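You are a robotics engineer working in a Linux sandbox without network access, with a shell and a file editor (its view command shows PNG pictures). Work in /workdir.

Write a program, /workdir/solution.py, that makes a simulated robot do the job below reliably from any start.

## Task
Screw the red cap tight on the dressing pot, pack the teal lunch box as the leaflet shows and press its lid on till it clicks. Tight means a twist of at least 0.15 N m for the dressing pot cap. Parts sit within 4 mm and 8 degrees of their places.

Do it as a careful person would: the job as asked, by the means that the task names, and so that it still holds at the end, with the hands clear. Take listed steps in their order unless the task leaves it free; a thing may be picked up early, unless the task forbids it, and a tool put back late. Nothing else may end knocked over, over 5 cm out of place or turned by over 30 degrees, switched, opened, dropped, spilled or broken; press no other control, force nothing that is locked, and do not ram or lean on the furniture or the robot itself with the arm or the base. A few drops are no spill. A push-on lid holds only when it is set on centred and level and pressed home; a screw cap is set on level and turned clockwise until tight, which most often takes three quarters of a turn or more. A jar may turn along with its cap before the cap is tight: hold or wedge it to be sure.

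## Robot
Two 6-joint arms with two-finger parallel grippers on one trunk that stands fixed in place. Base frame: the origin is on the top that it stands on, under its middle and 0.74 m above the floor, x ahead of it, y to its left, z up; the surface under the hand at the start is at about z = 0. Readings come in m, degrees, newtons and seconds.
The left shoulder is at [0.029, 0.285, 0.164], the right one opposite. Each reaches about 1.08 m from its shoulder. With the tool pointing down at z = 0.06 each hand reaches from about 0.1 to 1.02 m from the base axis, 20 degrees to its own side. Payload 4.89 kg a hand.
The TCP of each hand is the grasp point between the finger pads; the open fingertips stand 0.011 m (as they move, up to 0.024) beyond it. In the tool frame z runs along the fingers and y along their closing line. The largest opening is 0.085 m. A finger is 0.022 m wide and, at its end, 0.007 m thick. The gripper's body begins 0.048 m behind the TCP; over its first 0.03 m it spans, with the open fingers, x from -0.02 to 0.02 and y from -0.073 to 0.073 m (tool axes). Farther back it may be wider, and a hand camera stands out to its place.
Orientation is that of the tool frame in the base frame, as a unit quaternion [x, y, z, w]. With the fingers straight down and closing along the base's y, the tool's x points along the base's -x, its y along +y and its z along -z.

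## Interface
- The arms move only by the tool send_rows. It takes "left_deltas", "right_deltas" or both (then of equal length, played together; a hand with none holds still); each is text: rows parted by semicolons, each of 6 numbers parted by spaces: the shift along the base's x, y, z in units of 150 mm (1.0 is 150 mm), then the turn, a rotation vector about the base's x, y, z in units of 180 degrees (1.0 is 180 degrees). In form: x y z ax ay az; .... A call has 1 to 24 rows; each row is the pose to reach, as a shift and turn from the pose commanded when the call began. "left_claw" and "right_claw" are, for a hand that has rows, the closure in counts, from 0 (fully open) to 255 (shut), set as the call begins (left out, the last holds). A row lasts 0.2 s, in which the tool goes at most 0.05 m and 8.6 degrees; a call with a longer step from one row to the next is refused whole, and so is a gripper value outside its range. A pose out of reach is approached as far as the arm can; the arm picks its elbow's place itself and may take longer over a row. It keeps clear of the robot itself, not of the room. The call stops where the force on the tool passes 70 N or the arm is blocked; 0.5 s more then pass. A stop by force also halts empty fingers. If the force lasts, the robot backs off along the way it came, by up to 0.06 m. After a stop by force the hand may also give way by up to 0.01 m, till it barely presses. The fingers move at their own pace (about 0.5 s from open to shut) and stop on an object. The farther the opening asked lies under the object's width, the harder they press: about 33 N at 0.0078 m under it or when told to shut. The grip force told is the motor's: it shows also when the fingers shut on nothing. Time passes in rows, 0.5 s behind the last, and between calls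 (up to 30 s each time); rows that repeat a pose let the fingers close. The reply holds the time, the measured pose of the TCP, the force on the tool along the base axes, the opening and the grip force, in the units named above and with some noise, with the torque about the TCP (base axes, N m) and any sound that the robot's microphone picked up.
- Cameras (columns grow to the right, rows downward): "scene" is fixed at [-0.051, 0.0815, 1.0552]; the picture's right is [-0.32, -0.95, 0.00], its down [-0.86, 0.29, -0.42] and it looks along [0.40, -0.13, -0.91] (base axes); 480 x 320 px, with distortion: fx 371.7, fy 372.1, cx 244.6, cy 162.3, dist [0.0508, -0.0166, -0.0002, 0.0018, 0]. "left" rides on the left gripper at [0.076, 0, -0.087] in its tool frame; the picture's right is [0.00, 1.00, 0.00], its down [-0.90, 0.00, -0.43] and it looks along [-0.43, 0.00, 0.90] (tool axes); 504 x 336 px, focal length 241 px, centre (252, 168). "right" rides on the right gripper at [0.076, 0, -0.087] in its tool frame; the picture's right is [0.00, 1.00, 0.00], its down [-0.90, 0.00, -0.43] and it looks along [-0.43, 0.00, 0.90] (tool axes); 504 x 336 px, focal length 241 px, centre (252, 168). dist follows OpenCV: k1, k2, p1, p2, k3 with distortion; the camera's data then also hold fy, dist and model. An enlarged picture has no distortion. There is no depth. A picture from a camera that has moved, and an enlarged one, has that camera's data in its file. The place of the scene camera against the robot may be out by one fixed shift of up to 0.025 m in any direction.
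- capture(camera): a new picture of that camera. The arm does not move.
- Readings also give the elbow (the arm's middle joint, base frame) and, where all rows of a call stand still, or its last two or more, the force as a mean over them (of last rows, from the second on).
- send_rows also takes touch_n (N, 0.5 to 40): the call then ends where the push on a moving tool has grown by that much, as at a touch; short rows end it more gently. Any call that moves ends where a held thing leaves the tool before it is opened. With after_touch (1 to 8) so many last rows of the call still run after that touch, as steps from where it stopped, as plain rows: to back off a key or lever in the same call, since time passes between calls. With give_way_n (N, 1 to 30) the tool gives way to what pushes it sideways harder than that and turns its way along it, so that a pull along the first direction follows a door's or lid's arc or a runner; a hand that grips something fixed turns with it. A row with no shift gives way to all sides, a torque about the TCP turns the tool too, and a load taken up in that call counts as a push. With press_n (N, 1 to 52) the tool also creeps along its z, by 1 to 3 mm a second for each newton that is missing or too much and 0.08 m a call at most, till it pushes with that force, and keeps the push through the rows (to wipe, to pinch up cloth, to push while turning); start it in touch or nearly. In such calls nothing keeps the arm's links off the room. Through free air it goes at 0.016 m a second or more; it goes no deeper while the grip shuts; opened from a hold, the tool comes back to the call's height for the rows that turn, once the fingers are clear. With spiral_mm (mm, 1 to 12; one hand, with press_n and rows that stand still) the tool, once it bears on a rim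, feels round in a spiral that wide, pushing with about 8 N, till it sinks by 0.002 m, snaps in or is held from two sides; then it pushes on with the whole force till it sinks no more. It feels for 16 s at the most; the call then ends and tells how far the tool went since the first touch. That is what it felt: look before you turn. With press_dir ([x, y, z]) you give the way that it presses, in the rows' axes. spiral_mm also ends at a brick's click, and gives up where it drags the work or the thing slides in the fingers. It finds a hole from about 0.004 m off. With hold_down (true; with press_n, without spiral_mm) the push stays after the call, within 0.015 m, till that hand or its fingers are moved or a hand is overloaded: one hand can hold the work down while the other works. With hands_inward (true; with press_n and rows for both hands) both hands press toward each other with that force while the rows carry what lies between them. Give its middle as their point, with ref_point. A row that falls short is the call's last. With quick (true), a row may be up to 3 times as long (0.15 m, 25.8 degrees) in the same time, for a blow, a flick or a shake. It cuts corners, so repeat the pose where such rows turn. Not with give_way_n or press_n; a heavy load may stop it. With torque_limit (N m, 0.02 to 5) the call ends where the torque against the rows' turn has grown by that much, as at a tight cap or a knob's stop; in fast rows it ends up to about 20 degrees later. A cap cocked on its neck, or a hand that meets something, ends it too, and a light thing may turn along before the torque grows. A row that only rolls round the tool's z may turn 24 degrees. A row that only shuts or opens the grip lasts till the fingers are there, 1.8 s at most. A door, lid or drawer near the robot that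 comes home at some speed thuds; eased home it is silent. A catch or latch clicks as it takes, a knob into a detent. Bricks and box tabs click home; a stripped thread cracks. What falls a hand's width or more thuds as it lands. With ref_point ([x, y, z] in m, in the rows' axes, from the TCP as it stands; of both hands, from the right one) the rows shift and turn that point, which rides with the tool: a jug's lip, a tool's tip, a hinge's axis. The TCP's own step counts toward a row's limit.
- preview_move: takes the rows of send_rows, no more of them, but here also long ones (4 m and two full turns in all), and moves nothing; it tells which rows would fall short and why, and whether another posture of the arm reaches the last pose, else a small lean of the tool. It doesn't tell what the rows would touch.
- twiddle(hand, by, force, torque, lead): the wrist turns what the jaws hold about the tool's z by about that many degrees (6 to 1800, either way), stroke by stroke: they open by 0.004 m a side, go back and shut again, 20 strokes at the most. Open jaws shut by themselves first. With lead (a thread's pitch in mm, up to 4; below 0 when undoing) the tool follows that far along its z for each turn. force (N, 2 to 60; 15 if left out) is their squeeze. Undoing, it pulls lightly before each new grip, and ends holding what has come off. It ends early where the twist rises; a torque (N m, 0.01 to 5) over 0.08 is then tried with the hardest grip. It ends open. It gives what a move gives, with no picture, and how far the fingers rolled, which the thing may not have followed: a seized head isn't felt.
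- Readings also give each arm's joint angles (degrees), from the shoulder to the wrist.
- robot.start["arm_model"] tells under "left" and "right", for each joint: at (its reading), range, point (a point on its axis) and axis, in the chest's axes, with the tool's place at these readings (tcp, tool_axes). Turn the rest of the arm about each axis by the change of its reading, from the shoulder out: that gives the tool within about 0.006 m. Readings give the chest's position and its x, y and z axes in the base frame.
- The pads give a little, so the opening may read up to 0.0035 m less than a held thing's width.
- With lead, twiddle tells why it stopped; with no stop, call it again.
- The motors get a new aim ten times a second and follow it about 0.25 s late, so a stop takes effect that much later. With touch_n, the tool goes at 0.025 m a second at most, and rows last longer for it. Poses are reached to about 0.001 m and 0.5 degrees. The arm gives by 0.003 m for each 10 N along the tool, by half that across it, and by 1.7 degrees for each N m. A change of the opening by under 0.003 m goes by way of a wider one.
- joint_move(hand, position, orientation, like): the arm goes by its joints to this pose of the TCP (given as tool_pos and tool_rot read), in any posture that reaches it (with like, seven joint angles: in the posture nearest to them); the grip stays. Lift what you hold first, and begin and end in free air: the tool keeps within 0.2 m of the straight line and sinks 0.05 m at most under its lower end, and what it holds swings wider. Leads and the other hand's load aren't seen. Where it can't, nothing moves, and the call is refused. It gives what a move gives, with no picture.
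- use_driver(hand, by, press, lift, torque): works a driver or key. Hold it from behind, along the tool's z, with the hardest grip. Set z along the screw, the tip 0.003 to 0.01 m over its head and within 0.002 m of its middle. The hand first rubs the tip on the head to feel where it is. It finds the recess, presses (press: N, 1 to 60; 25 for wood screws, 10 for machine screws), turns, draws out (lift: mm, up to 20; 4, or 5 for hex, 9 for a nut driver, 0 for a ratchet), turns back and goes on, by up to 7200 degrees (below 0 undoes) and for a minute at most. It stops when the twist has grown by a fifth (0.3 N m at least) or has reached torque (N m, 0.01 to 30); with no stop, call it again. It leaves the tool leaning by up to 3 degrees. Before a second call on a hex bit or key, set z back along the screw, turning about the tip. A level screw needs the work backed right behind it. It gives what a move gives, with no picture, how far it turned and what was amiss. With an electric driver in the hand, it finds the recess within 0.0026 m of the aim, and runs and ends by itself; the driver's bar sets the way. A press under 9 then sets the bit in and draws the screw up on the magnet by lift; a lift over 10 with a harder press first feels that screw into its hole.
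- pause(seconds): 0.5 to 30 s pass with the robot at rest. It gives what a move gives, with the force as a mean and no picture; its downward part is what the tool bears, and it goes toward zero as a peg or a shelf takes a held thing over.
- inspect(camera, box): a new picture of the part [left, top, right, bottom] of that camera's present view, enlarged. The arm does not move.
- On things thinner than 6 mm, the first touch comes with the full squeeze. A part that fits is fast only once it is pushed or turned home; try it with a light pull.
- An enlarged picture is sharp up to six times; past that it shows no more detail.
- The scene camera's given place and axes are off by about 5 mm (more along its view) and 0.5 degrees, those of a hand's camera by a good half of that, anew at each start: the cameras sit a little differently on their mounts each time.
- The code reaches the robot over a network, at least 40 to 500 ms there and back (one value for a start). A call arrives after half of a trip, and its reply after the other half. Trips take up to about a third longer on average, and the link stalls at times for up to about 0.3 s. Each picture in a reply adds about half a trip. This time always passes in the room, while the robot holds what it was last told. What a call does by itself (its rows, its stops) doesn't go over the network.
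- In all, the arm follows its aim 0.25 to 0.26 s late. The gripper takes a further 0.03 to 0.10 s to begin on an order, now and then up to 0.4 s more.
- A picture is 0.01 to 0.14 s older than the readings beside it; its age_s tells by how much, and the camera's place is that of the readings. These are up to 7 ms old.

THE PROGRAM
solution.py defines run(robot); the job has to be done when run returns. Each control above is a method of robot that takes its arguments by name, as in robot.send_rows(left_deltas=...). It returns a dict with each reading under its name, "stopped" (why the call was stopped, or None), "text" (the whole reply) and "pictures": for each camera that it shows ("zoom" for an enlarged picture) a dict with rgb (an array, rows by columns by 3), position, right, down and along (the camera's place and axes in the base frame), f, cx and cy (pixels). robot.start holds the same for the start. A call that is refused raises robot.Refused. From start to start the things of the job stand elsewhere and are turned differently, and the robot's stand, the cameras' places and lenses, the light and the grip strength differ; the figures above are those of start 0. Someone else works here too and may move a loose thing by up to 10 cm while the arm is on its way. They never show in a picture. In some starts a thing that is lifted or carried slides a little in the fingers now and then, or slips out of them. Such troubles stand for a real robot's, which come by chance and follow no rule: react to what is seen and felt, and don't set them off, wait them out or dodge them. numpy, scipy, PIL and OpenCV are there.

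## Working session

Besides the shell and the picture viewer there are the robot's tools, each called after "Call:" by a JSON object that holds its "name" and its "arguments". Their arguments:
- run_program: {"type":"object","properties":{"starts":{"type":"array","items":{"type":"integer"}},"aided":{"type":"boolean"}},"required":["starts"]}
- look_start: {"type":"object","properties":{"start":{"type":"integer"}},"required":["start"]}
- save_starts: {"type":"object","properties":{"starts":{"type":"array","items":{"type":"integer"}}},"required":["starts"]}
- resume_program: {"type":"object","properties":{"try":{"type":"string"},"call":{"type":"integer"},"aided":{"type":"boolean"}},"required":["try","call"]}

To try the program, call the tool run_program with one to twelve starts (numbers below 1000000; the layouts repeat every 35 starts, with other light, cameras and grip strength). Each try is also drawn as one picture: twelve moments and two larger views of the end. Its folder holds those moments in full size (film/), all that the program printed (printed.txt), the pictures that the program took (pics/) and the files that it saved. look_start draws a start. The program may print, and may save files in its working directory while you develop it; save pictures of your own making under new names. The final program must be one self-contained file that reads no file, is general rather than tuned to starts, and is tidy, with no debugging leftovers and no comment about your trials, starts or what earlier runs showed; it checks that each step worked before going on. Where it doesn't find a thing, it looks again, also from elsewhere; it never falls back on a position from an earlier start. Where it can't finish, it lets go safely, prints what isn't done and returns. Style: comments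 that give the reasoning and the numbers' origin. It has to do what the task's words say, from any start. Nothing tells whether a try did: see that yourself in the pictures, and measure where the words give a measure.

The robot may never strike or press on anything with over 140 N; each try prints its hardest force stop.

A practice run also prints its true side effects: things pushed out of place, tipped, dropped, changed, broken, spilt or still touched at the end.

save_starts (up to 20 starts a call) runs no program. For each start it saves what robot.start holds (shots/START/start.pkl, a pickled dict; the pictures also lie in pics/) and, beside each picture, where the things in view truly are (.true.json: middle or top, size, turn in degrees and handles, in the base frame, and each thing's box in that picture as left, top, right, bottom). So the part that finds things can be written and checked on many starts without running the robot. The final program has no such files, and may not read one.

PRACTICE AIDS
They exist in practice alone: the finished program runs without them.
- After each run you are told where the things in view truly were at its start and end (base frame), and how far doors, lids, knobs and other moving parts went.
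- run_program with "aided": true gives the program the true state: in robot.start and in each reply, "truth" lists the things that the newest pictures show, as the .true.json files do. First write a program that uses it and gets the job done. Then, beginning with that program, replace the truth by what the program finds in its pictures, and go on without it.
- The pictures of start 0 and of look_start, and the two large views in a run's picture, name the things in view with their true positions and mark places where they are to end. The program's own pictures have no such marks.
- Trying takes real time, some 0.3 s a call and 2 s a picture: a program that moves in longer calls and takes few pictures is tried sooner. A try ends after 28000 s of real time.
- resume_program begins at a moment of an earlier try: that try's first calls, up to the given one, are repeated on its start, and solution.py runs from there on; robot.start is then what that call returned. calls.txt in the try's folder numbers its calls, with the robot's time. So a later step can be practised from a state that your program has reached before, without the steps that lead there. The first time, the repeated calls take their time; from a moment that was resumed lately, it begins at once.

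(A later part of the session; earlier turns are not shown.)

```bash
cd /workdir; cat src/70_handle.py
```

```text
# ---------------------------------------------------------------------------------------------
# Taking things up and setting them down

PAD = 0.008         # the pads bear on a thing about this far behind the fingertips
STEEPEST = 52       # the tool leans no more than this near the table
LETTING_GO = 0.014  # how far the fingers open to let go where there is room

# pose: the part's, as one of its look-alike turns.  grasp: the tool's pose in that frame.
Plan = namedtuple('Plan', 'cost hand part pose grasp width opening goal', defaults=[None])


def pinch_pose(pinch, slide=0.0, lean=0.0):
    """The tool's pose over a resting part; leaning, it keeps the finger's lower corner at the tips' height."""
    height = pinch.tips + PAD * abs(np.cos(np.radians(lean))) + 0.011 * abs(np.sin(np.radians(lean)))
    return turn(Z * pinch.yaw) @ pointing_down([slide, 0, height], 0, lean) @ shift(Z * (PAD - fingertip(pinch.width)))


def above(tool, opening):
    """Tool poses drawn back along their own line till the empty hand is above the clutter."""
    balls = place_balls(tool, gripper_balls(opening))
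    rise = np.maximum(CLUTTER + WAY_MARGIN + 0.002 - (balls[..., 2] - balls[..., 3]).min(1), 0.04)
    tool = tool.copy()
    tool[:, :3, 3] -= tool[:, :3, 2] * (rise / np.maximum(-tool[:, 2, 2], 0.5))[:, None]
    return tool


def find_grasps(cell, part, leans=None):
    """The clear ways to take a part where it lies, the best first.  With leans given, only the
    pinch that it is packed by counts, with the tool leaning from the part's top by one of them."""
    pose = cell.table.poses[part]
    if not part.turns and tilt_of(pose) > 3:
        level = apply(inverse(pose), pose[:3, 3] + np.cross(Z, pose[:3, 2]))
        pose = pose @ turn(Z * np.degrees(np.arctan2(-level[0], level[1])))
    poses = [pose @ turn(Z * angle) for angle in range(0, 360, 360 // part.turns if part.turns else 15)]
    plans = []
    daring = not leans and cell.setbacks > 1        # then shallow and tight grasps are tried too
    for rank, pinch in enumerate(part.pinches[:1] if leans else part.pinches):
        width, upright = pinch.width, inverse(part.resting(pinch.rest))
        grasps = [((0.4 if leans else 0.06) * abs(lean) + 150 * abs(slide) + 1000 * short + rank,
                   upright @ pinch_pose(pinch, slide, lean) @ turn(Z * back) @ shift(-Z * short))
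                  for back in ((0, 180) if part.turns == 1 else (0,)) for slide in pinch.slides
                  for lean in leans or range(-180, 180, 15)
                  for short in ((0, 0.005) if daring and pinch.tips > 0.01 else (0,))]
        options = [(cost, pose, grasp) for cost, grasp in grasps
                   if block_gap(place_balls(grasp[None], PALM), shift(part.middle), part.size / 2) > 0
                   for pose in poses if angle_between((pose @ grasp)[:3, 2], -Z) < STEEPEST]
        if not options:
            continue
        tools = np.array([pose @ grasp for _, pose, grasp in options])
        # The fingers open as wide as the neighbours allow.  The hand must be clear when shut, when
        # open, when it has lifted the part, and all along its way in.
        for hand, play in itertools.product(cell.hands.values(), (0.024, 0.014, 0.005 if daring else 0.008)):
            opening = min(width + play, FULL_OPENING)
            high = above(tools, opening)
            checks = [hand.air(tools, width, (part,), 0), hand.air(tools, opening, (part,), 0),
                      hand.air(shift(Z * 0.085) @ tools, width, (part,), 0)]
            checks += [hand.air(tools + (high - tools) * share, opening, (part,), 0) for share in (0.25, 0.5, 1)]
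            body, things = np.min(checks, 0)
            costs = (cell.whim(len(tools)) - 120 * play - 100 * np.minimum(body, 0.03) - 400 * np.minimum(things, 0.006)
                     + 8 * np.linalg.norm(tools[:, :3, 3] - hand.foot, axis=1) + 20 * tools[:, 2, 1] ** 2)
            plans += [Plan(options[k][0] + costs[k], hand, part, *options[k][1:], width, opening)
                      for k in np.flatnonzero((body > 0) & (things > (-0.002 if daring else 0.0005)))]
    return sorted(plans, key=lambda plan: plan.cost)


def choose_goal(hand, grasp, goals, costs, release=None):
    """Of some poses for a part, the cheapest that the hand can bring it to: (cost, pose), or None.
    release: (part, opening), if the opened fingers are to be checked against the things there."""
    tools = goals @ grasp
    order = np.flatnonzero(-tools[:, 2, 2] > np.cos(np.radians(STEEPEST)))
    order = order[np.argsort(costs[order])[:300]]
    if not len(order):
        return None
    tools, (part, opening) = tools[order], release or (None, 0.05)
    if hand.load:       # it may have slid up between the fingers; it is then let go when their tips touch
        tools = shift(Z * 0.012) @ tools
    (body, things), high = hand.air(tools, opening, (part,), 0), hand.air(above(tools, opening), opening)
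    body = np.min([body, high[0], hand.air(shift(Z * 0.085) @ tools, opening)[0]], 0)
    good = (body > 0.002) & (high[1] > 0.01) & ((things > 0.0005) | (release is None))
    totals = np.where(good, costs[order] - 100 * np.minimum(body, 0.03), np.inf)
    return (totals.min(), goals[order[totals.argmin()]]) if totals.min() < np.inf else None


def best_plan(plans, goal_for):
    """The cheapest of the first few grasps that have a goal, or None."""
    found = []
    for plan in plans[:400]:
        if goal := goal_for(plan):
            found.append(plan._replace(cost=plan.cost + goal[0], goal=goal[1]))
        if len(found) == 10:
            break
    return min(found, key=lambda plan: plan.cost, default=None)


def pick(cell, plan):
    """Take a part up, after a last look from right above it."""
    hand, part = plan.hand, plan.part
    hand.set_opening(plan.opening)
    hand.go(above((plan.pose @ plan.grasp)[None], plan.opening)[0], then=[plan.pose @ plan.grasp])
    fit = confirm(part, [hand.picture(part.around(plan.pose, 0.012))], plan.pose)
    if fit.share < STILL_THERE or gap(fit.pose, plan.pose)[0] > 0.005:
        raise Trouble(f'the {part.name} has moved')
    tool = fit.pose @ plan.grasp
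    hand.settle(above(tool[None], plan.opening)[0])
    if hand.feel(tool, 5) and gap(hand.pose, tool)[0] > (0.007 if cell.setbacks > 2 else 0.003):
        raise Trouble(f'the fingers met something on their way to the {part.name}')
    hand.grasp(plan.width)
    hand.take(part, fit.pose)
    hand.withdraw()


def measure_load(hand, views=()):
    """Measure how the part lies in the fingers: it may have slid or swung about the pads."""
    part, guess = hand.load, hand.pose @ hand.load_pose
    views = [hand.picture(part.around(guess, 0.012)), *views]
    pads = hand.pose @ shift(Z * (fingertip(hand.opening) - PAD))
    # The fork is too light to swing, and its slim outline would hardly tell if it did.
    best = confirm(part, views, guess, IN_THE_FINGERS / ([1, 1, 1.5, 1, 8, 1] if part is FORK else 1), pads)
    for swing in (0, -15, 15, -30, 30):
        if best.share < 0.75 and part is not FORK:
            swung = pads @ turn(Y * swing) @ inverse(pads) @ guess
            fit = Fit(part, views, swung, SHAKEN, FAR_REACH, pads, expected=True)
            best = fit if fit.share > best.share + 0.05 else best
    if best.share < STILL_THERE:
        raise Trouble(f'the {part.name} does not lie in the fingers as it should')
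    hand.load_pose = inverse(hand.pose) @ best.pose


def squared(load_pose):
    """The pose of a round part in the fingers, turned about its axis to face as its pinch does."""
    closing = load_pose[1, :3]
    return load_pose @ turn(Z * np.degrees(np.arctan2(-closing[0], closing[1])))


def release(hand, play):
    """Open the fingers by a little, and leave."""
    hand.set_opening(hand.opening + play)
    hand.let_go()
    hand.withdraw()


def set_down(hand, goal):
    """Lower the load from above a free place until it touches, and let go."""
    tool = goal @ inverse(hand.load_pose)
    hand.settle(hand.raised(tool))
    hand.feel(shift(-Z * 0.02) @ tool)
    release(hand, LETTING_GO)


def set_aside(cell, hand):
    """Put what the hand holds on a free place nearby."""
    part = hand.load
    hand.withdraw()
    with suppress(Trouble):     # unmeasured, the touch will still find the table
        measure_load(hand)
    for rest in (0 * Z, *part.sides):
        places = cell.table.free_places(part, hand, rest, hand.pose[:3, 3])
        if goal := choose_goal(hand, inverse(hand.load_pose), *places, (part, hand.opening + LETTING_GO)):
            hand.go(hand.raised(goal[1] @ inverse(hand.load_pose)))
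            return set_down(hand, goal[1])
    raise Trouble(f'there is no free place for the {part.name}')


def plan_move(cell, part, find):
    """A plan to move a part to a free place near the box, where both hands have room.  It is to
    lie upright there so that find() succeeds, or else so that the next move can stand it up."""
    poses, grasps = cell.table.poses, find_grasps(cell, part)
    for rest in (0 * Z, *part.sides):
        places = {hand: cell.table.free_places(part, hand, rest, poses[BOX][:3, 3]) for hand in cell.hands.values()}
        for _ in range(10):
            plan = best_plan(grasps, lambda plan: choose_goal(plan.hand, plan.grasp, *places[plan.hand],
                                                              (part, plan.width + LETTING_GO)))
            if not plan:
                break
            pose, poses[part] = poses[part], plan.goal
            usable = rest.any() or find()
            poses[part] = pose
            if usable:
                return plan
            for goals, costs in places.values():
                costs[np.linalg.norm((goals - plan.goal)[:, :2, 3], axis=1) < 0.07] = np.inf
    raise Trouble(f'the {part.name} cannot be moved to where it is needed')


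def arrange(cell, part, find):
    """Return the way to do the next step that find() gives.  While there is none, because the part
    has toppled or lies awkwardly, move it."""
    for _ in range(5):
        if found := find():
            return found
        plan = plan_move(cell, part, find)
        pick(cell, plan)
        plan.hand.go(plan.hand.raised(plan.goal @ plan.grasp))
        measure_load(plan.hand)
        set_down(plan.hand, plan.goal)
        cell.locate(part)
    raise Trouble(f'the {part.name} does not come to lie as it is needed')


def fetch(cell, part, goal_for, leans=(0,)):
    """Take a part from its top, by a grasp that has a goal.  Returns the plan."""
    plan = arrange(cell, part, lambda: best_plan(find_grasps(cell, part, leans), goal_for))
    pick(cell, plan)
    return plan
```

```bash
cd /workdir; cat src/40_body.py src/45_table.py src/50_hand.py
```

```text
# ---------------------------------------------------------------------------------------------
# The robot's body: joint angles for a tool pose, and balls that fill its links

# Link sizes from robot.start["arm_model"].  The left arm is the mirror image of the right one.
ARM_FOOT = np.array([0.06, -0.42, 0.0])
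SHOULDER_HEIGHT, UPPER_ARM, FOREARM, WRIST_LINK, WRIST_TO_TCP = 0.164, 0.425, 0.392, 0.100, 0.242
UPPER_ARM_OFFSET, FOREARM_OFFSET, WRIST_OFFSET = 0.138, 0.007, 0.134
# The joints' ranges, less a few degrees; joint 5 also keeps off its singular ends, and the
# elbow off the stretched arm.
JOINT_LOW = np.array([-165, -90, 14, -60, 20, -170])
JOINT_HIGH = np.array([165, 107, 160, 268, 160, 170])
MIRROR = {'right': np.array([1.0, 1.0, 1.0]), 'left': np.array([1.0, -1.0, 1.0])}
FULL_OPENING = 0.085


def chain(start, end, radius, count):
    """Balls (x, y, z, radius) in a row; the ends may be arrays of points."""
    start, end = np.broadcast_arrays(np.asarray(start, float), np.asarray(end, float))
    share = np.linspace(0, 1, count)[:, None]
    centres = start[..., None, :] * (1 - share) + end[..., None, :] * share
    return np.concatenate([centres, np.full(centres.shape[:-1] + (1,), radius)], -1)


# The camera mast between the arms (foot, bracket, pole, head), triangulated from scene pictures.
MAST = np.vstack([chain([0, 0, 0.02], [0, 0, 0.07], 0.052, 2),
                  chain([0.05, 0, 0.11], [-0.1, 0, 0.11], 0.032, 6),
                  chain([0, 0, 0.12], [-0.167, 0, 0.77], 0.022, 22),
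                  chain([-0.15, -0.04, 0.87], [-0.15, 0.04, 0.87], 0.08, 2)])


def arm_foot_balls(side):
    foot = ARM_FOOT * MIRROR[side]
    return np.vstack([chain(foot, foot, 0.078, 1), chain(foot + Z * 0.05, foot + Z * 0.18, 0.064, 4)])


def fingertip(opening):
    """How far the fingertips stand beyond the TCP.  Each finger swings on a 57.5 mm link, which
    gives the stated 11 mm when open and 24 mm when nearly shut."""
    return 0.011 - 0.044 + np.sqrt(0.0575 ** 2 - (opening / 2 - 0.0057) ** 2)


# The gripper's body and its camera in the tool frame, from the stated sizes.
PALM = np.vstack([chain([0, 0, -0.14], [0, 0, -0.09], 0.041, 3), chain([0.05, 0, -0.105], [0.08, 0, -0.1], 0.028, 2)])


def gripper_balls(opening):
    half, tip = opening / 2, fingertip(opening)
    balls = [PALM]
    for s in (-1, 1):
        # Each finger: (depth behind the tip, distance out from the pad's face, radius).
        for depth, out, radius in ((0.004, 0.0035, 0.004), (0.012, 0.004, 0.0045),
                                   (0.022, 0.006, 0.007), (0.035, 0.008, 0.009)):
            reach = 0.011 - radius
            balls.append(chain([-reach, s * (half + out), tip - depth],
                               [reach, s * (half + out), tip - depth], radius, 3 if reach > 0.005 else 2))
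        # Its links, which span the stated 0.073 m when open.
        balls.append([[0, s * (half + 0.017), tip - 0.055, 0.015], [0, s * (half * 0.75 + 0.0235), tip - 0.074, 0.017],
                      [0, s * (half / 2 + 0.03), tip - 0.095, 0.017]])
    return np.vstack(balls)


def place_balls(poses, balls):
    """Balls given in the tool frame, at each of the tool's poses."""
    centres = np.einsum('nij,bj->nbi', poses[:, :3, :3], balls[:, :3]) + poses[:, None, :3, 3]
    return np.concatenate([centres, np.broadcast_to(balls[:, 3:], centres.shape[:2] + (1,))], -1)


def solve_arm(side, poses):
    """Closed-form joint angles of the elbow-up posture that the arms start in, for an array of
    tool poses.  Returns (angles, in reach, balls of the upper arm, balls of forearm and wrist)."""
    mirror = MIRROR[side]
    tool_x, tool_z = poses[:, :3, 0] * mirror, poses[:, :3, 2] * mirror
    wrist = poses[:, :3, 3] * mirror - WRIST_TO_TCP * tool_z
    from_foot = wrist - ARM_FOOT
    radius = np.hypot(from_foot[:, 0], from_foot[:, 1])
    pan = (np.arctan2(from_foot[:, 1], from_foot[:, 0])
           - np.arcsin(np.clip(WRIST_OFFSET / (radius + 1e-9), 0, 1)))
    ahead = np.stack([np.cos(pan), np.sin(pan), 0 * pan], 1)
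    inward = np.cross(Z, ahead)
    link = unit(np.cross(tool_z, inward))
    wrist_root = wrist - WRIST_LINK * link
    out, up = ((wrist_root - ARM_FOOT) * ahead).sum(1), wrist_root[:, 2] - SHOULDER_HEIGHT
    bend = np.arccos(np.clip((out ** 2 + up ** 2 - UPPER_ARM ** 2 - FOREARM ** 2)
                             / (2 * UPPER_ARM * FOREARM), -1, 1))
    lift = np.arctan2(out, up) - np.arctan2(FOREARM * np.sin(bend), UPPER_ARM + FOREARM * np.cos(bend))
    pitch = lift + bend + np.arctan2(link[:, 2], (link * ahead).sum(1))
    swing = np.arccos(np.clip((tool_z * inward).sum(1), -1, 1))
    roll = np.arctan2(-(tool_x * np.cross(tool_z, link)).sum(1), -(tool_x * link).sum(1))
    angles = np.degrees(np.stack([pan, lift, bend, pitch, swing, roll], 1))
    in_reach = (radius > WRIST_OFFSET + 0.02) & ((angles > JOINT_LOW) & (angles < JOINT_HIGH)).all(1)

    hub = ARM_FOOT + Z * SHOULDER_HEIGHT
    rise = UPPER_ARM * (np.sin(lift)[:, None] * ahead + np.cos(lift)[:, None] * Z)
    shoulder = hub + UPPER_ARM_OFFSET * inward
    elbow = hub + rise + FOREARM_OFFSET * inward
    forearm_end = wrist_root - (WRIST_OFFSET - FOREARM_OFFSET) * inward
    upper = np.concatenate([chain(hub + 0.06 * inward, shoulder + 0.015 * inward, 0.063, 3),
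                            chain(shoulder, shoulder + rise, 0.054, 10),
                            chain(shoulder + rise + 0.015 * inward, elbow, 0.062, 4)], 1)
    lower = np.concatenate([chain(elbow, forearm_end, 0.044, 10)[:, 2:],
                            chain(forearm_end - 0.02 * inward, wrist_root, 0.045, 4),
                            chain(wrist_root - 0.02 * link, wrist, 0.045, 4),
                            chain(wrist - 0.02 * tool_z, wrist + 0.08 * tool_z, 0.044, 4)], 1)
    mirror = np.append(mirror, 1)
    return angles, in_reach, upper * mirror, lower * mirror


def ball_gap(a, b):
    """For each pose, the least air between two sets of balls."""
    b = b if b.ndim == 3 else b[None]
    squares = ((a[..., :3] ** 2).sum(-1)[:, :, None] + (b[..., :3] ** 2).sum(-1)[:, None]
               - 2 * a[..., :3] @ b[..., :3].transpose(0, 2, 1))
    return (np.sqrt(np.maximum(squares, 0)) - a[:, :, None, 3] - b[:, None, :, 3]).min((1, 2))


def block_gap(balls, pose, half_size):
    """For each pose, the least air between balls and a block with its middle at the given pose."""
    beyond = np.abs(apply(inverse(pose), balls[..., :3])) - half_size
    distance = np.linalg.norm(np.maximum(beyond, 0), axis=-1) + np.minimum(beyond.max(-1), 0)
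    return (distance - balls[..., 3]).min(-1)


# ---------------------------------------------------------------------------------------------
# What is known of the table

CLUTTER = 0.066     # no loose thing stands higher than the box; the hands travel above this
# The room as triangulated from pictures, with 0.02 m or more to spare: (low corner, high corner)
# from the table's landmark, of the window, the left wall with its knob, the shelf on the right,
# the side table behind the left arm, and the jug on it.
FURNITURE = np.array([([0.23, -2, -1], [2, 2, 2]), ([-2, 0.9, -1], [2, 2, 2]), ([0.01, -2, 0.66], [2, -0.68, 2]),
                      ([-2, 0.5, -1], [-0.645, 2, 0.15]), ([-2, 0.53, -1], [-0.69, 2, 0.35])])


class Table:
    """The poses of the things as last seen."""

    def __init__(self):
        self.poses = {}
        self.packed = set()

    def place_of(self, part, pose=None):
        """A part's place in the box; of its look-alike turns, the one nearest to a pose (its own)."""
        place = self.poses[BOX] @ shift(PLACES[part])
        yaw = yaw_of(inverse(place) @ (self.poses[part] if pose is None else pose))
        return place @ turn(Z * (np.round(yaw * part.turns / 360) * 360 / part.turns if part.turns else yaw))

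    def note(self, part, pose):
        """Take down a new pose, and return it.  The box takes its contents along; full, it looks
        much the same from both ends, and is taken not to have been turned round."""
        if part is BOX:
            pose = min(pose, pose @ turn(Z * 180), key=lambda option: gap(option, self.poses[BOX])[1])
            for inside in self.packed:
                self.poses[inside] = pose @ inverse(self.poses[BOX]) @ self.poses[inside]
        self.poses[part] = pose
        return pose

    def over_box(self, pose, margin=0.0):
        return (np.abs((inverse(self.poses[BOX]) @ pose)[:2, 3]) < BOX.size[:2] / 2 + margin).all()

    def let_fall(self, part):
        """Expect a part that was lost in the air on the table below, or on the box."""
        pose = self.poses[part]
        self.poses[part] = shift(Z * (PLACES[LID][2] * self.over_box(pose, 0.05) - pose[2, 3])) @ pose

    @property
    def landmark(self):
        """Where the table's middle line passes the leaflet's foot.  The leaflet stands about on
        that line and the boards lie to its sides; in doubt, the side table counts as near."""
        if LEAFLET not in self.poses:
            return np.array([0.46, -0.1, 0])
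        offsets = {LEAFLET: 0, GREY_BOARD: -0.265, WHITE_BOARD: 0.25}
        sideways = min(self.poses[part][1, 3] - y for part, y in offsets.items())
        return np.array([self.poses[LEAFLET][0, 3], sideways, 0])

    def furniture_gap(self, balls):
        return np.min([block_gap(balls, shift((low + high) / 2), (high - low) / 2)
                       for low, high in FURNITURE + self.landmark], 0)

    def thing_gap(self, balls, skip=(), floor=CLUTTER):
        """For each pose, the least air between the balls and the things, or a floor at some height."""
        gaps = (balls[..., 2] - balls[..., 3]).min(-1) - floor
        for part, pose in self.poses.items():
            if part not in skip and (floor < CLUTTER or apply(pose, part.corners)[:, 2].max() > CLUTTER + 0.002):
                for low, high in part.blocks:
                    gaps = np.minimum(gaps, block_gap(balls, pose @ shift((low + high) / 2), (high - low) / 2))
        return gaps

    def free_places(self, part, hand, rest, near):
        """Flat, free places where the part can rest in the given way and the hand has ample room:
        their poses, and a cost for each that grows as they get tight or far from a point."""
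        x, y, _ = self.landmark
        spots = np.array(list(itertools.product(np.arange(0.1, x - 0.07, 0.02), y + np.arange(-0.5, 0.51, 0.02), [0])))
        # In this ring round its foot, and this far from the mast, the hand can take any yaw.
        reach = np.linalg.norm(spots - hand.foot, axis=1)
        spots = spots[(reach > 0.3) & (reach < 0.62) & (np.linalg.norm(spots, axis=1) > 0.22)]
        poses = np.array([turn(Z * yaw) @ part.resting(rest) for yaw in range(0, 360, 30)])[None].repeat(len(spots), 0)
        poses[..., :3, 3] += spots[:, None]
        poses = poses.reshape(-1, 4, 4)
        outline = place_balls(poses, np.insert(part.corners, 3, 0, axis=1))
        # A place lies either well off the boards or well within the grey one.
        inside = np.abs(apply(inverse(self.poses[GREY_BOARD]), outline[..., :3])[..., :2])
        on_board = (inside < GREY_BOARD.size[:2] / 2 - 0.012).all((1, 2))
        poses[on_board, 2, 3] += BOARD_TOP
        balls = place_balls(poses, part.balls)
        flattened = balls * [1, 1, 0, 1]
        edge = np.min([block_gap(flattened, self.poses[board], board.size / 2) for board in BOARDS], 0)
        air = np.minimum(self.thing_gap(balls, (part, *BOARDS), -1),
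                         block_gap(flattened, self.poses[BOX], BOX.size / 2))
        good = (air > 0.012) & (on_board | (edge > 0.014))
        costs = (100 * (0.06 - air).clip(0) + 12 * np.linalg.norm(poses[:, :3, 3] - near, axis=1)
                 + hand.cell.whim(len(poses)) / 3)
        return poses[good], costs[good]


# ---------------------------------------------------------------------------------------------
# Moving a hand

ROW_STEP, ROW_TURN = 0.04, 7.5      # a row may go 0.05 m and 8.6 degrees; this leaves a reserve
# The robot refuses poses nearer to its own links than about this (found with preview_move).
SELF_MARGIN, MAST_MARGIN = 0.034, 0.014
ARM_MARGIN = 0.04                   # air to the other arm
WAY_MARGIN = 0.02                   # air to the things on the table while travelling


def subdivide(poses, step, angle):
    """Poses along straight legs through the given ones, at most a step and an angle apart."""
    result = []
    for start, end in zip(poses, poses[1:]):
        distance, rotation = gap(start, end)
        count = max(1, int(np.ceil(max(distance / step, rotation / angle))))
        result += [blend(start, end, (k + 1) / count) for k in range(count)]
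    return np.array(result)


class Hand:
    """One arm with its gripper and camera."""

    def __init__(self, cell, side):
        self.cell, self.side = cell, side
        self.foot = ARM_FOOT * MIRROR[side]
        self.mount = np.eye(4)      # how the camera sits differently from its stated place
        self.gains = None           # the camera's colour balance
        self.load = None            # the part in the fingers ...
        self.load_pose = None       # ... its pose in the tool frame ...
        self.grip = None            # ... and the opening that it was taken with

    def read(self, name):
        return np.array(self.cell.reading[f'{self.side}_{name}'], float)

    @property
    def pose(self):
        pose = shift(self.read('tool_pos'))
        pose[:3, :3] = Rotation.from_quat(self.read('tool_rot')).as_matrix()
        return pose

    @property
    def opening(self):
        return float(self.read('opening'))

    @property
    def other(self):
        return self.cell.hands['left' if self.side == 'right' else 'right']

    # -- room to move

    def tool_balls(self):
        balls = gripper_balls(self.opening)
        if self.load is not None:
            carried = place_balls(self.load_pose[None], self.load.balls)[0]
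            balls = np.vstack([balls, carried])
        return balls

    def balls(self, poses, bare=False):
        _, _, upper, lower = solve_arm(self.side, poses)
        tool = gripper_balls(self.opening) if bare else self.tool_balls()
        return np.concatenate([upper, lower, place_balls(poses, tool)], 1)

    def air(self, poses, opening=None, skip=(), floor=CLUTTER):
        """For each pose: the air left over against the robot and the room, and the air to the
        table and its things.  The other arm's moving links are not counted: it can give way.
        With an opening given, the hand counts as empty."""
        _, in_reach, upper, lower = solve_arm(self.side, poses)
        tool = place_balls(poses, self.tool_balls() if opening is None else gripper_balls(opening))
        outer = np.concatenate([lower, tool], 1)
        whole = np.concatenate([upper, outer], 1)
        own = np.minimum(ball_gap(outer, np.vstack([arm_foot_balls(side) for side in MIRROR])),
                         ball_gap(outer[:, 12:], upper[:, :13]))
        near = np.minimum(ball_gap(whole, MAST), ball_gap(tool, lower[:, :8]) - 0.01)
        body = np.min([own - SELF_MARGIN, near - MAST_MARGIN, self.cell.table.furniture_gap(whole)], 0)
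        outer[..., 3] += 0.007 * (outer[..., 3] > 0.04)     # flanges stand out from the gripper's body and the wrist
        return np.where(in_reach, body, -1.0), self.cell.table.thing_gap(outer, skip, floor)

    def describe(self, pose):
        """A pose as (bearing from the arm's foot, distance from it, height, yaw, lean x, lean y).
        Blending these swings the hand round its foot and keeps what it holds as level as it is."""
        offset = pose[:3, 3] - self.foot
        upright = pose @ turn(Y * 180)
        yaw = np.degrees(np.arctan2(upright[1, 0] - upright[0, 1], upright[0, 0] + upright[1, 1]))
        lean = turn_between(np.eye(4), turn(-Z * yaw) @ upright)
        return np.array([np.degrees(np.arctan2(offset[1], offset[0])), np.hypot(*offset[:2]),
                         offset[2], yaw, lean[0], lean[1]])

    def compose(self, values):
        """The poses for an array of descriptions."""
        bearing, distance, height, yaw, lean_x, lean_y = np.transpose(values)
        poses = np.tile(np.eye(4), (len(values), 1, 1))
        poses[:, :3, :3] = (Rotation.from_rotvec(np.outer(yaw, Z), degrees=True)
                            * Rotation.from_rotvec(np.outer(lean_x, X) + np.outer(lean_y, Y), degrees=True)).as_matrix()
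        poses[:, :3, 3] = self.foot + np.column_stack([distance * np.cos(np.radians(bearing)),
                                                       distance * np.sin(np.radians(bearing)), height])
        return poses @ turn(Y * 180)

    def way_through(self, stops):
        """Poses a row apart that lead through some described stops."""
        values = []
        for a, b in zip(stops, stops[1:]):
            coarse = self.compose(np.linspace(a, b, 9))
            steps = np.array([gap(p, q) for p, q in zip(coarse, coarse[1:])]) / [ROW_STEP, ROW_TURN]
            values += list(np.linspace(a, b, 1 + int(np.ceil(8 * steps.max() - 1e-3)))[1:])
        return self.compose(values or stops[-1:])

    def routes(self, goal, other_stays=False):
        """Clear ways to the goal, the plainest first.  The other arm counts only if it stays."""
        ends = np.array([self.pose, goal])
        first, last = self.describe(ends[0]), self.describe(ends[1])
        # Of the two ways round, the tool has to turn the one that keeps the last joint in range.
        joints = solve_arm(self.side, ends)[0]
        expected = MIRROR[self.side][1] * ((joints[1, 0] - joints[0, 0]) - (joints[1, 5] - joints[0, 5]))
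        last[3] += 360 * np.round((first[3] + expected - last[3]) / 360)
        other = self.other.balls(self.other.pose[None])

        def least_air(poses):
            arm = ball_gap(self.balls(poses), other).min() if other_stays else np.inf
            return np.append(np.min(self.air(poses), 1), arm)

        # A way may be as tight as its own ends are.
        needed = np.minimum(least_air(ends), [0, WAY_MARGIN, ARM_MARGIN]) - 0.002

        def changed(values, distance=None, height=None):
            values = values.copy()
            values[1] = values[1] if distance is None else distance
            values[2] = values[2] if height is None else max(values[2], height)
            return values

        def plain_stops():
            for height, distance in itertools.product((None, 0.16, 0.22, 0.30, 0.40), (None, 0.42, 0.32, 0.52)):
                middle = []
                if distance is not None:
                    swung = changed(last, distance, height)
                    swung[3:] = first[3:] + [last[0] - first[0], 0, 0]
                    middle = [changed(first, distance, height), (swung + changed(last, distance, height)) / 2,
                              changed(last, distance, height)]
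                yield [first, changed(first, None, height), *middle, changed(last, None, height), last]

        def escapes(end):
            """Random roomy stops that can be reached straight from an end of the way."""
            for _ in range(60):
                stop = changed(end, *self.cell.dice.uniform([0.28, 0.1], [0.55, 0.5]))
                stop[[0, 3]] += self.cell.dice.normal(0, [15, 35])
                stop[4:] *= self.cell.dice.uniform(0, 1) ** 2
                if (least_air(self.way_through([end, stop])) >= needed).all():
                    yield stop

        roundabout = ([first, a, b, last] for a, b in zip(escapes(first), escapes(last)))
        for stops in itertools.chain(plain_stops(), roundabout):
            way = self.way_through(stops)
            if (least_air(way) >= needed).all():
                yield way

    def clear_of(self, balls):
        return ball_gap(self.balls(self.pose[None]), balls.reshape(-1, 4))[0] > ARM_MARGIN

    def give_way(self, wanted):
        """Leave the room that the given balls fill.  Returns whether that could be done."""
        wanted = wanted.reshape(-1, 4)
        if self.clear_of(wanted):
            return True
        inward = MIRROR[self.side][1]
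        parks = self.compose([[bearing * inward, distance, height, (bearing - 20) * inward, 0, 0]
                              for bearing in range(-60, 121, 20) for distance in (0.28, 0.4)
                              for height in (0.25, 0.4, 0.6)])
        body, things = self.air(parks)
        air = np.array([ball_gap(balls[None], wanted)[0] for balls in self.balls(parks)])
        good = (body > 0) & (things > WAY_MARGIN) & (air > ARM_MARGIN)
        good &= [self.other.clear_of(balls) for balls in self.balls(parks)]
        cost = np.array([gap(self.pose, park)[0] for park in parks]) - 4 * np.minimum(air, 0.12)
        for park in parks[good][np.argsort(cost[good])[:5]]:
            for way in self.routes(park, other_stays=True):
                self.follow(way)
                return True
        return False

    # -- motion

    def send(self, rows, closure=None, **options):
        """One call of send_rows through the given poses.  The rows count from the commanded pose,
        which differs from the read one by a nearly steady 1 to 3 mm; counting them from the read
        pose cancels that."""
        start = self.pose
        text = ';'.join(' '.join(f'{v:.5f}' for v in np.append((row[:3, 3] - start[:3, 3]) / 0.15,
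                                                             turn_between(start, row) / 180))
                        for row in rows)
        if closure is not None:
            options[f'{self.side}_claw'] = int(closure)
        try:
            self.cell.reading = self.cell.robot.send_rows(**{f'{self.side}_deltas': text}, **options)
        except self.cell.robot.Refused as refusal:
            raise Trouble(f'a move was refused: {refusal}') from None
        self.cell.sounds += re.findall(r'heard: (.*)', self.cell.reading['text'])
        for hand in (self, self.other):
            if hand.load and hand.opening < hand.grip / 2:
                part = hand.let_go()
                self.cell.table.let_fall(part)
                raise Trouble(f'the {part.name} slipped out of the fingers')
        return self.cell.reading['stopped']

    def take(self, part, pose):
        """Note that the fingers hold the part that lay at a pose; they have centred it."""
        self.load, self.load_pose = part, inverse(self.pose) @ pose
        self.load_pose[1, 3] -= apply(self.load_pose, part.middle)[1]
        self.cell.table.poses.pop(part, None)

    def let_go(self):
        """Note that the load is no longer held.  Returns it."""
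        part, self.load = self.load, None
        self.cell.table.poses[part] = self.pose @ self.load_pose
        return part

    def follow(self, way, step=ROW_STEP, angle=ROW_TURN):
        """Move through free air along the given poses, and check that the hand got there."""
        rows = subdivide([self.pose] + list(way), step * 1.1, angle * 1.1)
        for piece in np.array_split(rows, int(np.ceil(len(rows) / 21))):   # under half a turn a call
            start = self.pose
            stopped = self.send(piece)
            if stopped or gap(self.pose, piece[-1])[0] > 0.01:
                # Three rows back the way it came, so that the arm is off whatever it met.
                reached = np.argmin([np.dot(gap(self.pose, row), [1 / step, 1 / angle]) for row in piece])
                self.send(subdivide([self.pose] + [start, *piece[:reached]][:-4:-1], step, angle))
                raise NoWay(f'the {self.side} hand did not get through: {stopped or "it fell short"}')

    def go(self, goal, then=(), other_stays=False):
        """Travel to a pose.  The other arm first clears the way, and the poses that follow it."""
        for second_try in (False, True):
            if second_try:      # the arms may stand in each other's way: this one steps back by 0.1 m
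                self.give_way(self.other.balls(self.other.pose[None]) + [0, 0, 0, 0.1])
            for way in itertools.islice(self.routes(goal, other_stays), 3):
                wanted = self.balls(np.array(list(way[::-2]) + list(then)))
                if self.other.clear_of(wanted) if other_stays else self.other.give_way(wanted):
                    return self.follow(way)
        raise NoWay(f'there is no clear way for the {self.side} hand')

    def settle(self, goal):
        """Get exactly to a pose nearby.  Each move ends about half a millimetre off at random, so
        damped corrections are made till one lands well."""
        for share in (1, 1, 0.7, 0.7, 0.7, 0.7, 0.7):
            if (np.abs(goal - self.pose)[:3, 3] < [0.0004, 0.0004, 0.0008]).all() and gap(self.pose, goal)[1] < 0.6:
                break
            self.follow([blend(self.pose, goal, share)])

    def feel(self, goal, force=4):
        """Move straight to a pose, gently.  Returns whether a touch ended the move."""
        step = max(0.004, gap(self.pose, goal)[0] / 23)     # a call has 24 rows at the most
        return self.send(subdivide([self.pose, goal], step, 2), touch_n=force) is not None

    def ease(self, force):
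        """End a push.  It has left the arm's aim 0.3 mm deeper for each newton than the tool is."""
        self.send([self.pose @ shift(-Z * 0.0003 * force)])

    def raised(self, pose):
        """The pose, lifted if need be so that the hand and its load are clear above the clutter."""
        balls = place_balls(pose[None], self.tool_balls())[0]
        return shift(Z * max(0, CLUTTER + WAY_MARGIN + 0.002 - (balls[:, 2] - balls[:, 3]).min())) @ pose

    def withdraw(self):
        """Get up out of the clutter; empty fingers first go back along their own line."""
        if gap(self.pose, self.raised(self.pose))[0] > 0.003:
            back = self.pose if self.load else self.pose @ shift(-Z * 0.035)
            if not self.other.load:
                self.other.give_way(self.balls(self.raised(back)[None]))
            self.follow([back, self.raised(back)], step=0.02)

    def set_opening(self, opening):
        self.send([self.pose], closure=np.clip(round(255 * (1 - opening / FULL_OPENING)), 0, 255))

    def grasp(self, width):
        """Shut the fingers and check that they hold something of the given width."""
        self.set_opening(0)
        self.grip = self.opening        # the pads give, so it may read up to 3.5 mm less
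        if not max(width - 0.005, width / 2) < self.grip < width + 0.004:
            raise Trouble(f'the fingers shut to {self.grip * 1000:.0f} mm instead of {width * 1000:.0f} mm')

    # -- pictures

    def picture(self, points=None):
        """A new picture of this hand's camera, enlarged round the given points if there are any."""
        if points is not None:
            pixels = View(self).project(points)
            low, high = pixels.min(0), pixels.max(0)
            # The enlargement keeps the 3:2 shape, and shows nothing more beyond six times.
            half = max(1.1 * (high - low)[0] / 2 + 6, 1.5 * (1.1 * (high - low)[1] / 2 + 6), 42)
            if half < 230:
                half = np.array([half, half / 1.5])
                middle = np.clip((low + high) / 2, half, PICTURE_SIZE - half)
                box = [int(round(v)) for v in np.append(middle - half, middle + half)]
                return View(self, self.cell.robot.inspect(camera=self.side, box=box)['pictures']['zoom'])
        return View(self, self.cell.robot.capture(camera=self.side)['pictures'][self.side])

    def viewpoints(self, point, distance, skip=()):
        """Clear poses from which the camera sees the point above the fingers, with the direction
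        from the point to the camera for each."""
        poses = []
        for yaw, lean in itertools.product(range(0, 360, 20), (13, 0, -15, -30)):
            pose = pointing_down([0, 0, 0], yaw, lean)
            pose[:3, 3] = point - apply(pose, CAMERA[:3, 3] + distance * SIGHT)
            poses.append(pose)
        poses = np.array(poses)
        body, things = self.air(poses)
        cameras = (poses @ CAMERA)[:, :3, 3]
        sight = chain(point + (cameras - point) * 0.1, point + (cameras - point) * 0.7, 0.02, 8)
        fixed = np.vstack([MAST, arm_foot_balls('left'), arm_foot_balls('right')])
        free = np.minimum(ball_gap(sight, solve_arm(self.side, poses)[2]), ball_gap(sight, fixed))
        good = (body > 0.005) & (things > WAY_MARGIN) & (free > 0)
        hidden = self.cell.table.thing_gap(sight, skip, -1) < 0
        if (good & ~hidden).sum() >= 6:
            good &= ~hidden
        return poses[good], unit(cameras - point)[good]

    def effort(self, pose):
        """About how many rows the way to a pose takes."""
        joints = solve_arm(self.side, np.array([self.pose, pose]))[0]
        return max(gap(self.pose, pose)[0] / ROW_STEP, np.abs(joints[1] - joints[0]).max() / ROW_TURN)

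    def look_from(self, pose, point):
        """Go to a viewpoint, with the other arm out of the line of sight too."""
        self.go(pose)
        self.other.give_way(chain(point, (pose @ CAMERA)[:3, 3], 0.03, 8))
```

```bash
cd /workdir; cat src/90_job.py
```

```text
# ---------------------------------------------------------------------------------------------
# Packing the box

FINGER_PLAY = 0.005     # how far the fingers open to let go in the box


def lowest_clear(table, tool, opening):
    """The cells have no room for the fingers.  This is the tool's pose raised till they clear the
    walls and what is packed; the part slides the rest of the way."""
    tools = np.array([shift(Z * rise) @ tool for rise in np.arange(0, 0.04, 0.001)])
    loose = table.poses.keys() - table.packed - {BOX}
    clear = table.thing_gap(place_balls(tools, gripper_balls(opening + FINGER_PLAY)), loose, 0) > 0.0012
    return tools[np.argmax(clear) if clear.any() else -1]


def goal_in_box(hand, part, grasp):
    """The best pose at which the hand can let a part into its place: (cost, pose), or None."""
    table = hand.cell.table
    place = table.poses[BOX] @ shift(PLACES[part])
    tools = [place @ turn(Z * yaw) @ grasp for yaw in range(0, 360, 360 // (part.turns or 4))]
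    goals = np.array([lowest_clear(table, tool, part.pinches[0].width) for tool in tools]) @ inverse(grasp)
    return choose_goal(hand, grasp, goals, 600 * goals[:, 2, 3] + hand.cell.whim(len(goals)))


def leans_for(part):
    """The lid is pressed on along the tool; the other parts may be held aslant, to reach further."""
    return (0,) if part is LID else (0, -15, 15, -30, 30)


def fetch_for_box(cell, part):
    """Take a part by a grasp with which it can go to its place.  Returns the hand, and the
    part's place in the box's frame."""
    plan = fetch(cell, part, lambda plan: goal_in_box(plan.hand, part, plan.grasp), leans_for(part))
    return plan.hand, shift(PLACES[part]) @ turn(Z * yaw_of(inverse(cell.table.poses[BOX]) @ plan.goal))


def can_be_filled(cell, box):
    """Whether all that is still to be packed could be brought to the box, if it stood at a pose."""
    table, before = cell.table, cell.table.poses[BOX]
    table.note(BOX, box)
    possible = all(any(goal_in_box(hand, part, pinch_pose(part.pinches[0], 0, lean) @ turn(Z * back))
                       for lean in leans_for(part) for back in ((0, 180) if part.turns == 1 else (0,))
                       for hand in cell.hands.values())
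                   for part in PLACES.keys() - table.packed)
    table.note(BOX, before)
    return possible


def draw_box(cell, move):
    """Slide the box over the table by one of its walls.  Returns whether a hand could get at one."""
    table, opening = cell.table, 0.014
    walls = [turn(Z * yaw) @ shift(Y * (BOX.size[0 if yaw % 180 else 1] - WALL) / 2) for yaw in range(0, 360, 90)]
    grasps = [side @ pinch_pose(Pinch(WALL, BOX.size[2] - 0.012), slide) @ turn(Z * back)
              for slide in (0, -0.035, 0.035) for side in walls for back in (0, 180)]
    for hand, grasp in itertools.product(cell.hands.values(), grasps):
        tools = np.array([table.poses[BOX] @ grasp, move @ table.poses[BOX] @ grasp])
        tools = np.concatenate([tools, above(tools, opening)])
        if hand.air(tools, opening)[0].min() > 0.002 and hand.air(tools[:1], opening, floor=0)[1] > 0.002:
            hand.set_opening(opening)
            hand.go(tools[2], then=tools)
            hand.settle(tools[2])
            if hand.feel(tools[0]):
                raise Trouble('the fingers met something on their way to the box')
            hand.grasp(WALL)
            hand.feel(tools[1], 12)
            hand.set_opening(opening)
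            hand.withdraw()
            return True
    return False


def bring_box_within_reach(cell):
    """Right before the mast there is no room for a hand.  Draw the box out, no further than needed."""
    table, box = cell.table, cell.table.poses[BOX]
    if can_be_filled(cell, box):
        return
    for distance, bearing in itertools.product((0.03, 0.045, 0.07), (0, 40, -40, 80, -80)):
        move = shift(apply(turn(Z * bearing), X * distance))
        free = table.thing_gap(place_balls((move @ box)[None], BOX.balls), (BOX, *table.packed), -1) > 0.004
        if free and can_be_filled(cell, shift(-X * 0.005) @ move @ box) and draw_box(cell, move):
            cell.locate(BOX)
            return


def sight_box(hand):
    """The box's pose from right above it, or None if it does not seem to be where it was."""
    box = hand.cell.table.poses[BOX]
    view = hand.picture(BOX.around(box))
    # Its height is left a little free: that takes up what is left of the camera's error.
    spread = spreads(0.003, 0.003, 0.0015, 0.002, 0.002, 2)
    fit = confirm(BOX, [view], box, spread)
    # From so near its ends hardly show, so try whether it fits better when pushed lengthwise.
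    for slide in np.arange(-0.102, 0.11, 0.012):
        pushed = confirm(BOX, [view], box @ shift(X * slide), spread)
        if pushed.share > fit.share and pushed.hits > fit.hits + 2 and gap(pushed.pose, fit.pose)[0] > 0.006:
            return None
    return shift(Z * (box - fit.pose)[2, 3]) @ fit.pose if fit.share > 0.5 else None


def put_in(cell, part):
    """Fetch a part and let it into its cell."""
    table, just_found = cell.table, False
    hand, place = fetch_for_box(cell, part)
    for _ in range(5):
        hand.go(hand.raised(table.poses[BOX] @ place @ inverse(hand.load_pose)))
        measure_load(hand)
        if (box := sight_box(hand)) is not None:
            table.note(BOX, box)
        elif not just_found:
            before = table.poses[BOX]
            just_found = gap(cell.locate(BOX), before)[0] < 0.003
            continue
        if not part.turns:
            hand.load_pose = squared(hand.load_pose)
        seated = table.poses[BOX] @ place @ inverse(hand.load_pose)
        tool = lowest_clear(table, seated, hand.opening)
        # The touch is felt for from 6 mm above where the part, or the fingers, could meet the rim.
        hand.settle(shift(Z * max(CLUTTER - PLACES[part][2], (tool - seated)[2, 3] - 0.002) + Z * 0.006) @ seated)
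        if not hand.feel(tool) and part in FLAT_PARTS:      # these hang free till they drop
            hand.settle(tool)
        if hand.pose[2, 3] < tool[2, 3] + 0.004:
            release(hand, FINGER_PLAY)
            table.poses[part] = table.poses[BOX] @ place
            return
        hand.withdraw()
        just_found = False
    raise Trouble(f'the {part.name} does not go into its cell')


def touch_top(cell, part, points):
    """Set the shut fingers of a hand lightly on a part in the box, at the first of some points
    that it has to be able to reach.  Returns the hand."""
    options = []
    for hand, yaw, lean in itertools.product(cell.hands.values(), range(0, 360, 90), (0, -15, 15)):
        tools = np.array([pointing_down(point, yaw_of(cell.table.poses[BOX]) + yaw, lean) for point in points])
        tools = tools @ shift(-Z * fingertip(0))
        body, things = hand.air(np.concatenate([tools, above(tools, 0)]), 0, (part,), 0)
        if body.min() > 0:
            cost = hand.effort(tools[0]) + abs(lean) - 8000 * min(things.min(), 0.004) + cell.whim()
            options.append((cost, hand, tools[0]))
    if not options:
        raise Trouble(f'no hand can reach the {part.name}')
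    _, hand, tool = min(options, key=lambda option: option[0])
    hand.set_opening(0)
    hand.go(above(tool[None], 0)[0], then=[tool])
    hand.feel(shift(-Z * 0.008) @ tool, 3)
    return hand


def lies_low(cell, part):
    """Feel whether a part lies on its seat; caught on a kerb or a stop, its middle is 4 mm higher."""
    top = apply(cell.table.place_of(part), Z * part.size[2])
    hand = touch_top(cell, part, [top])
    height = apply(hand.pose, Z * fingertip(0))[2] - 0.011 * np.sin(np.radians(tilt_of(hand.pose)))
    hand.withdraw()
    return -0.003 < height - top[2] < 0.002


def coax(cell, part):
    """Draw a part that is caught in its cell to its place, under a light press of the fingertips:
    by its middle or, if it lies askew, by the end that is further off.  A small circle at the
    end takes up the error of measuring."""
    pose, place = cell.table.poses[part], cell.table.place_of(part)
    handles = [Z * part.size[2] + X * part.size[0] * share for share in (0, -0.3, 0.3)]
    offsets = (apply(place, handles) - apply(pose, handles)) * [1, 1, 0]
    k = np.argmax(np.linalg.norm(offsets, axis=1) + [0.002, 0, 0])
    hand = touch_top(cell, part, [apply(pose, handles[k]), apply(place, handles[k])])
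    there = shift(offsets[k]) @ turned_about(shift(hand.pose[:3, 3]), hand.pose, yaw_of(inverse(pose) @ place))
    circle = [shift(apply(turn(Z * angle), X * 0.002)) @ there for angle in range(0, 361, 45)]
    hand.send([blend(hand.pose, there, share) for share in np.linspace(0, 1, 13)] + circle + [there], press_n=4)
    hand.ease(4)
    hand.withdraw()


def misfit(table, part, pose):
    """How far a part is from its place in the box: (distance, angle)."""
    place = table.place_of(part, pose)
    return np.linalg.norm(apply(pose, part.middle) - apply(place, part.middle)), gap(pose, place)[1]


def sits_right(table, part, pose):
    """Within 4 mm and 8 degrees is asked; the rest is left for the error of measuring."""
    distance, angle = misfit(table, part, pose)
    return distance < 0.0034 and angle < 6


def seen_in_place(cell, fit):
    """Whether a look into the box, or failing that a closer one, shows a part in its place."""
    return (fit.share > 0.5 and sits_right(cell.table, fit.part, fit.pose)
            or sits_right(cell.table, fit.part, cell.locate(fit.part)))


def is_packed(cell, part):
    """The ice brick shows badly in the box's shade, but lies low only between its kerbs."""
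    fit, = cell.look_into_box([part])
    return (part is ICE or seen_in_place(cell, fit)) and (part not in FLAT_PARTS or lies_low(cell, part))


def pack(cell, part):
    """Get a part into its place, from the table or from where it is caught in the box."""
    table = cell.table
    table.packed.discard(part)
    if cell.setbacks:
        cell.locate(BOX)
    bring_box_within_reach(cell)
    pose = cell.locate(part)
    distance, angle = misfit(table, part, pose)
    if not table.over_box(pose) or angle > 45 or tilt_of(pose) > 20 or distance > 0.008 and find_grasps(cell, part):
        put_in(cell, part)
    elif cell.setbacks > 1 or not sits_right(table, part, pose):
        coax(cell, part)
    if not is_packed(cell, part):
        raise Trouble(f'the {part.name} does not sit in its place')
    table.packed.add(part)


def check_packing(cell):
    """A last look at what lies on top, before the lid hides it."""
    if cell.setbacks:
        cell.locate(BOX)
    for fit in cell.look_into_box(CONTENTS[1:]):
        if not seen_in_place(cell, fit):
            pack(cell, fit.part)


def seat_lid(hand, seated):
    """Lower the lid over the box's rim.  Centred, it first bears 2 mm above its seat; on the rim
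    10 mm, and 5 mm if only one side has gone down."""
    for _ in range(6):
        hand.settle(shift(Z * 0.013) @ seated)
        if not hand.feel(shift(-Z * 0.01) @ seated):
            raise Trouble('the box is not under the lid')
        # A touch on the rim tells the height better than the camera did.
        centred = max(seated[2, 3] + 0.0032, min(hand.pose[2, 3] - 0.0065, seated[2, 3] + 0.005))
        if hand.pose[2, 3] > centred:
            hand.send([hand.pose] * 4, press_n=10, spiral_mm=4)
        if hand.pose[2, 3] < centred:
            return
        seated = shift((hand.pose - seated)[:3, 3] * [1, 1, 0]) @ seated
    raise Trouble('the lid does not go over the rim')


def press_lid_on(cell):
    """Set the lid on by its handle, and press till the click is heard."""
    table = cell.table
    if cell.setbacks:       # if it lies on the box, it comes off again: it may have disturbed the parts
        cell.locate(LID)
        arrange(cell, LID, lambda: not table.over_box(table.poses[LID], 0.06)
                or apply(table.poses[LID], LID.corners)[:, 2].max() < CLUTTER)
        check_packing(cell)
        bring_box_within_reach(cell)
    cell.locate(LID)
    hand, place = fetch_for_box(cell, LID)
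    hand.go(hand.raised(table.poses[BOX] @ place @ inverse(hand.load_pose)))
    measure_load(hand)
    cell.sounds.clear()
    seat_lid(hand, table.poses[BOX] @ place @ inverse(hand.load_pose))
    # It snaps at about 20 N.  The push goes well past that, so that it is home all round.
    for force in (15, 25, 35, 45):
        hand.send([hand.pose] * 6, press_n=force)
        clicked = any('snap' in sound or 'click' in sound for sound in cell.sounds)
        if clicked and force >= 35:
            break
    hand.ease(force)
    if not clicked:
        raise Trouble('the lid does not click')
    table.packed.add(LID)
    release(hand, LETTING_GO)


def close_box(cell):
    """Put the lid on, and see that it sits square."""
    if LID not in cell.table.packed:
        press_lid_on(cell)
    fit, = cell.look_into_box([LID])
    # The edges of the box, which has its colour, can make it seem lower than the rim lets it be.
    pose = shift(Z * max(0, (cell.table.place_of(LID) - fit.pose)[2, 3])) @ fit.pose
    if fit.share < 0.5 or not sits_right(cell.table, LID, pose):
        raise Trouble('the lid has clicked, but is not seen to sit square on the box')


# ---------------------------------------------------------------------------------------------
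# The job

def recover(cell):
    """Get the hands empty and up out of the clutter."""
    for hand in cell.hands.values():
        if not hand.load:
            if hand.read('grip_force') > 3:
                hand.set_opening(hand.opening + 0.012)
            hand.withdraw()
    for hand in cell.hands.values():
        if hand.load:
            set_aside(cell, hand)


def lower_loads(cell):
    """The last resort, if no free place can be reached: lower what is held till it touches, and let go."""
    for hand in cell.hands.values():
        if hand.load:
            with suppress(Trouble):
                hand.feel(shift(-Z * hand.pose[2, 3]) @ hand.pose)
                release(hand, LETTING_GO)


def persist(cell, step, *arguments):
    """Try a step till it works, each time from a new look.  Returns whether it did."""
    for cell.setbacks in range(8):
        try:
            recover(cell)
            step(cell, *arguments)
            return True
        except Trouble as trouble:
            print(f'Setback: {trouble}.')
        except (ArithmeticError, LookupError, ValueError, cv2.error, cell.robot.Refused) as error:
            print(f'Setback: a measurement could not be used ({error!r}).')
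    return False


def run(robot):
    cell = Cell(robot)
    steps = [('find the parts', Cell.explore), ('screw the cap tight', cap_pot)]
    steps += [(f'pack the {part.name}', pack, part) for part in CONTENTS]
    steps += [('check the packing', check_packing), ('press the lid on', close_box)]
    while steps and persist(cell, *steps[0][1:]):
        steps.pop(0)
    if not persist(cell, recover):
        lower_loads(cell)
    print('Not done: ' + ', '.join(step[0] for step in steps) + '.' if steps else 'The lunch box is packed and shut.')
```

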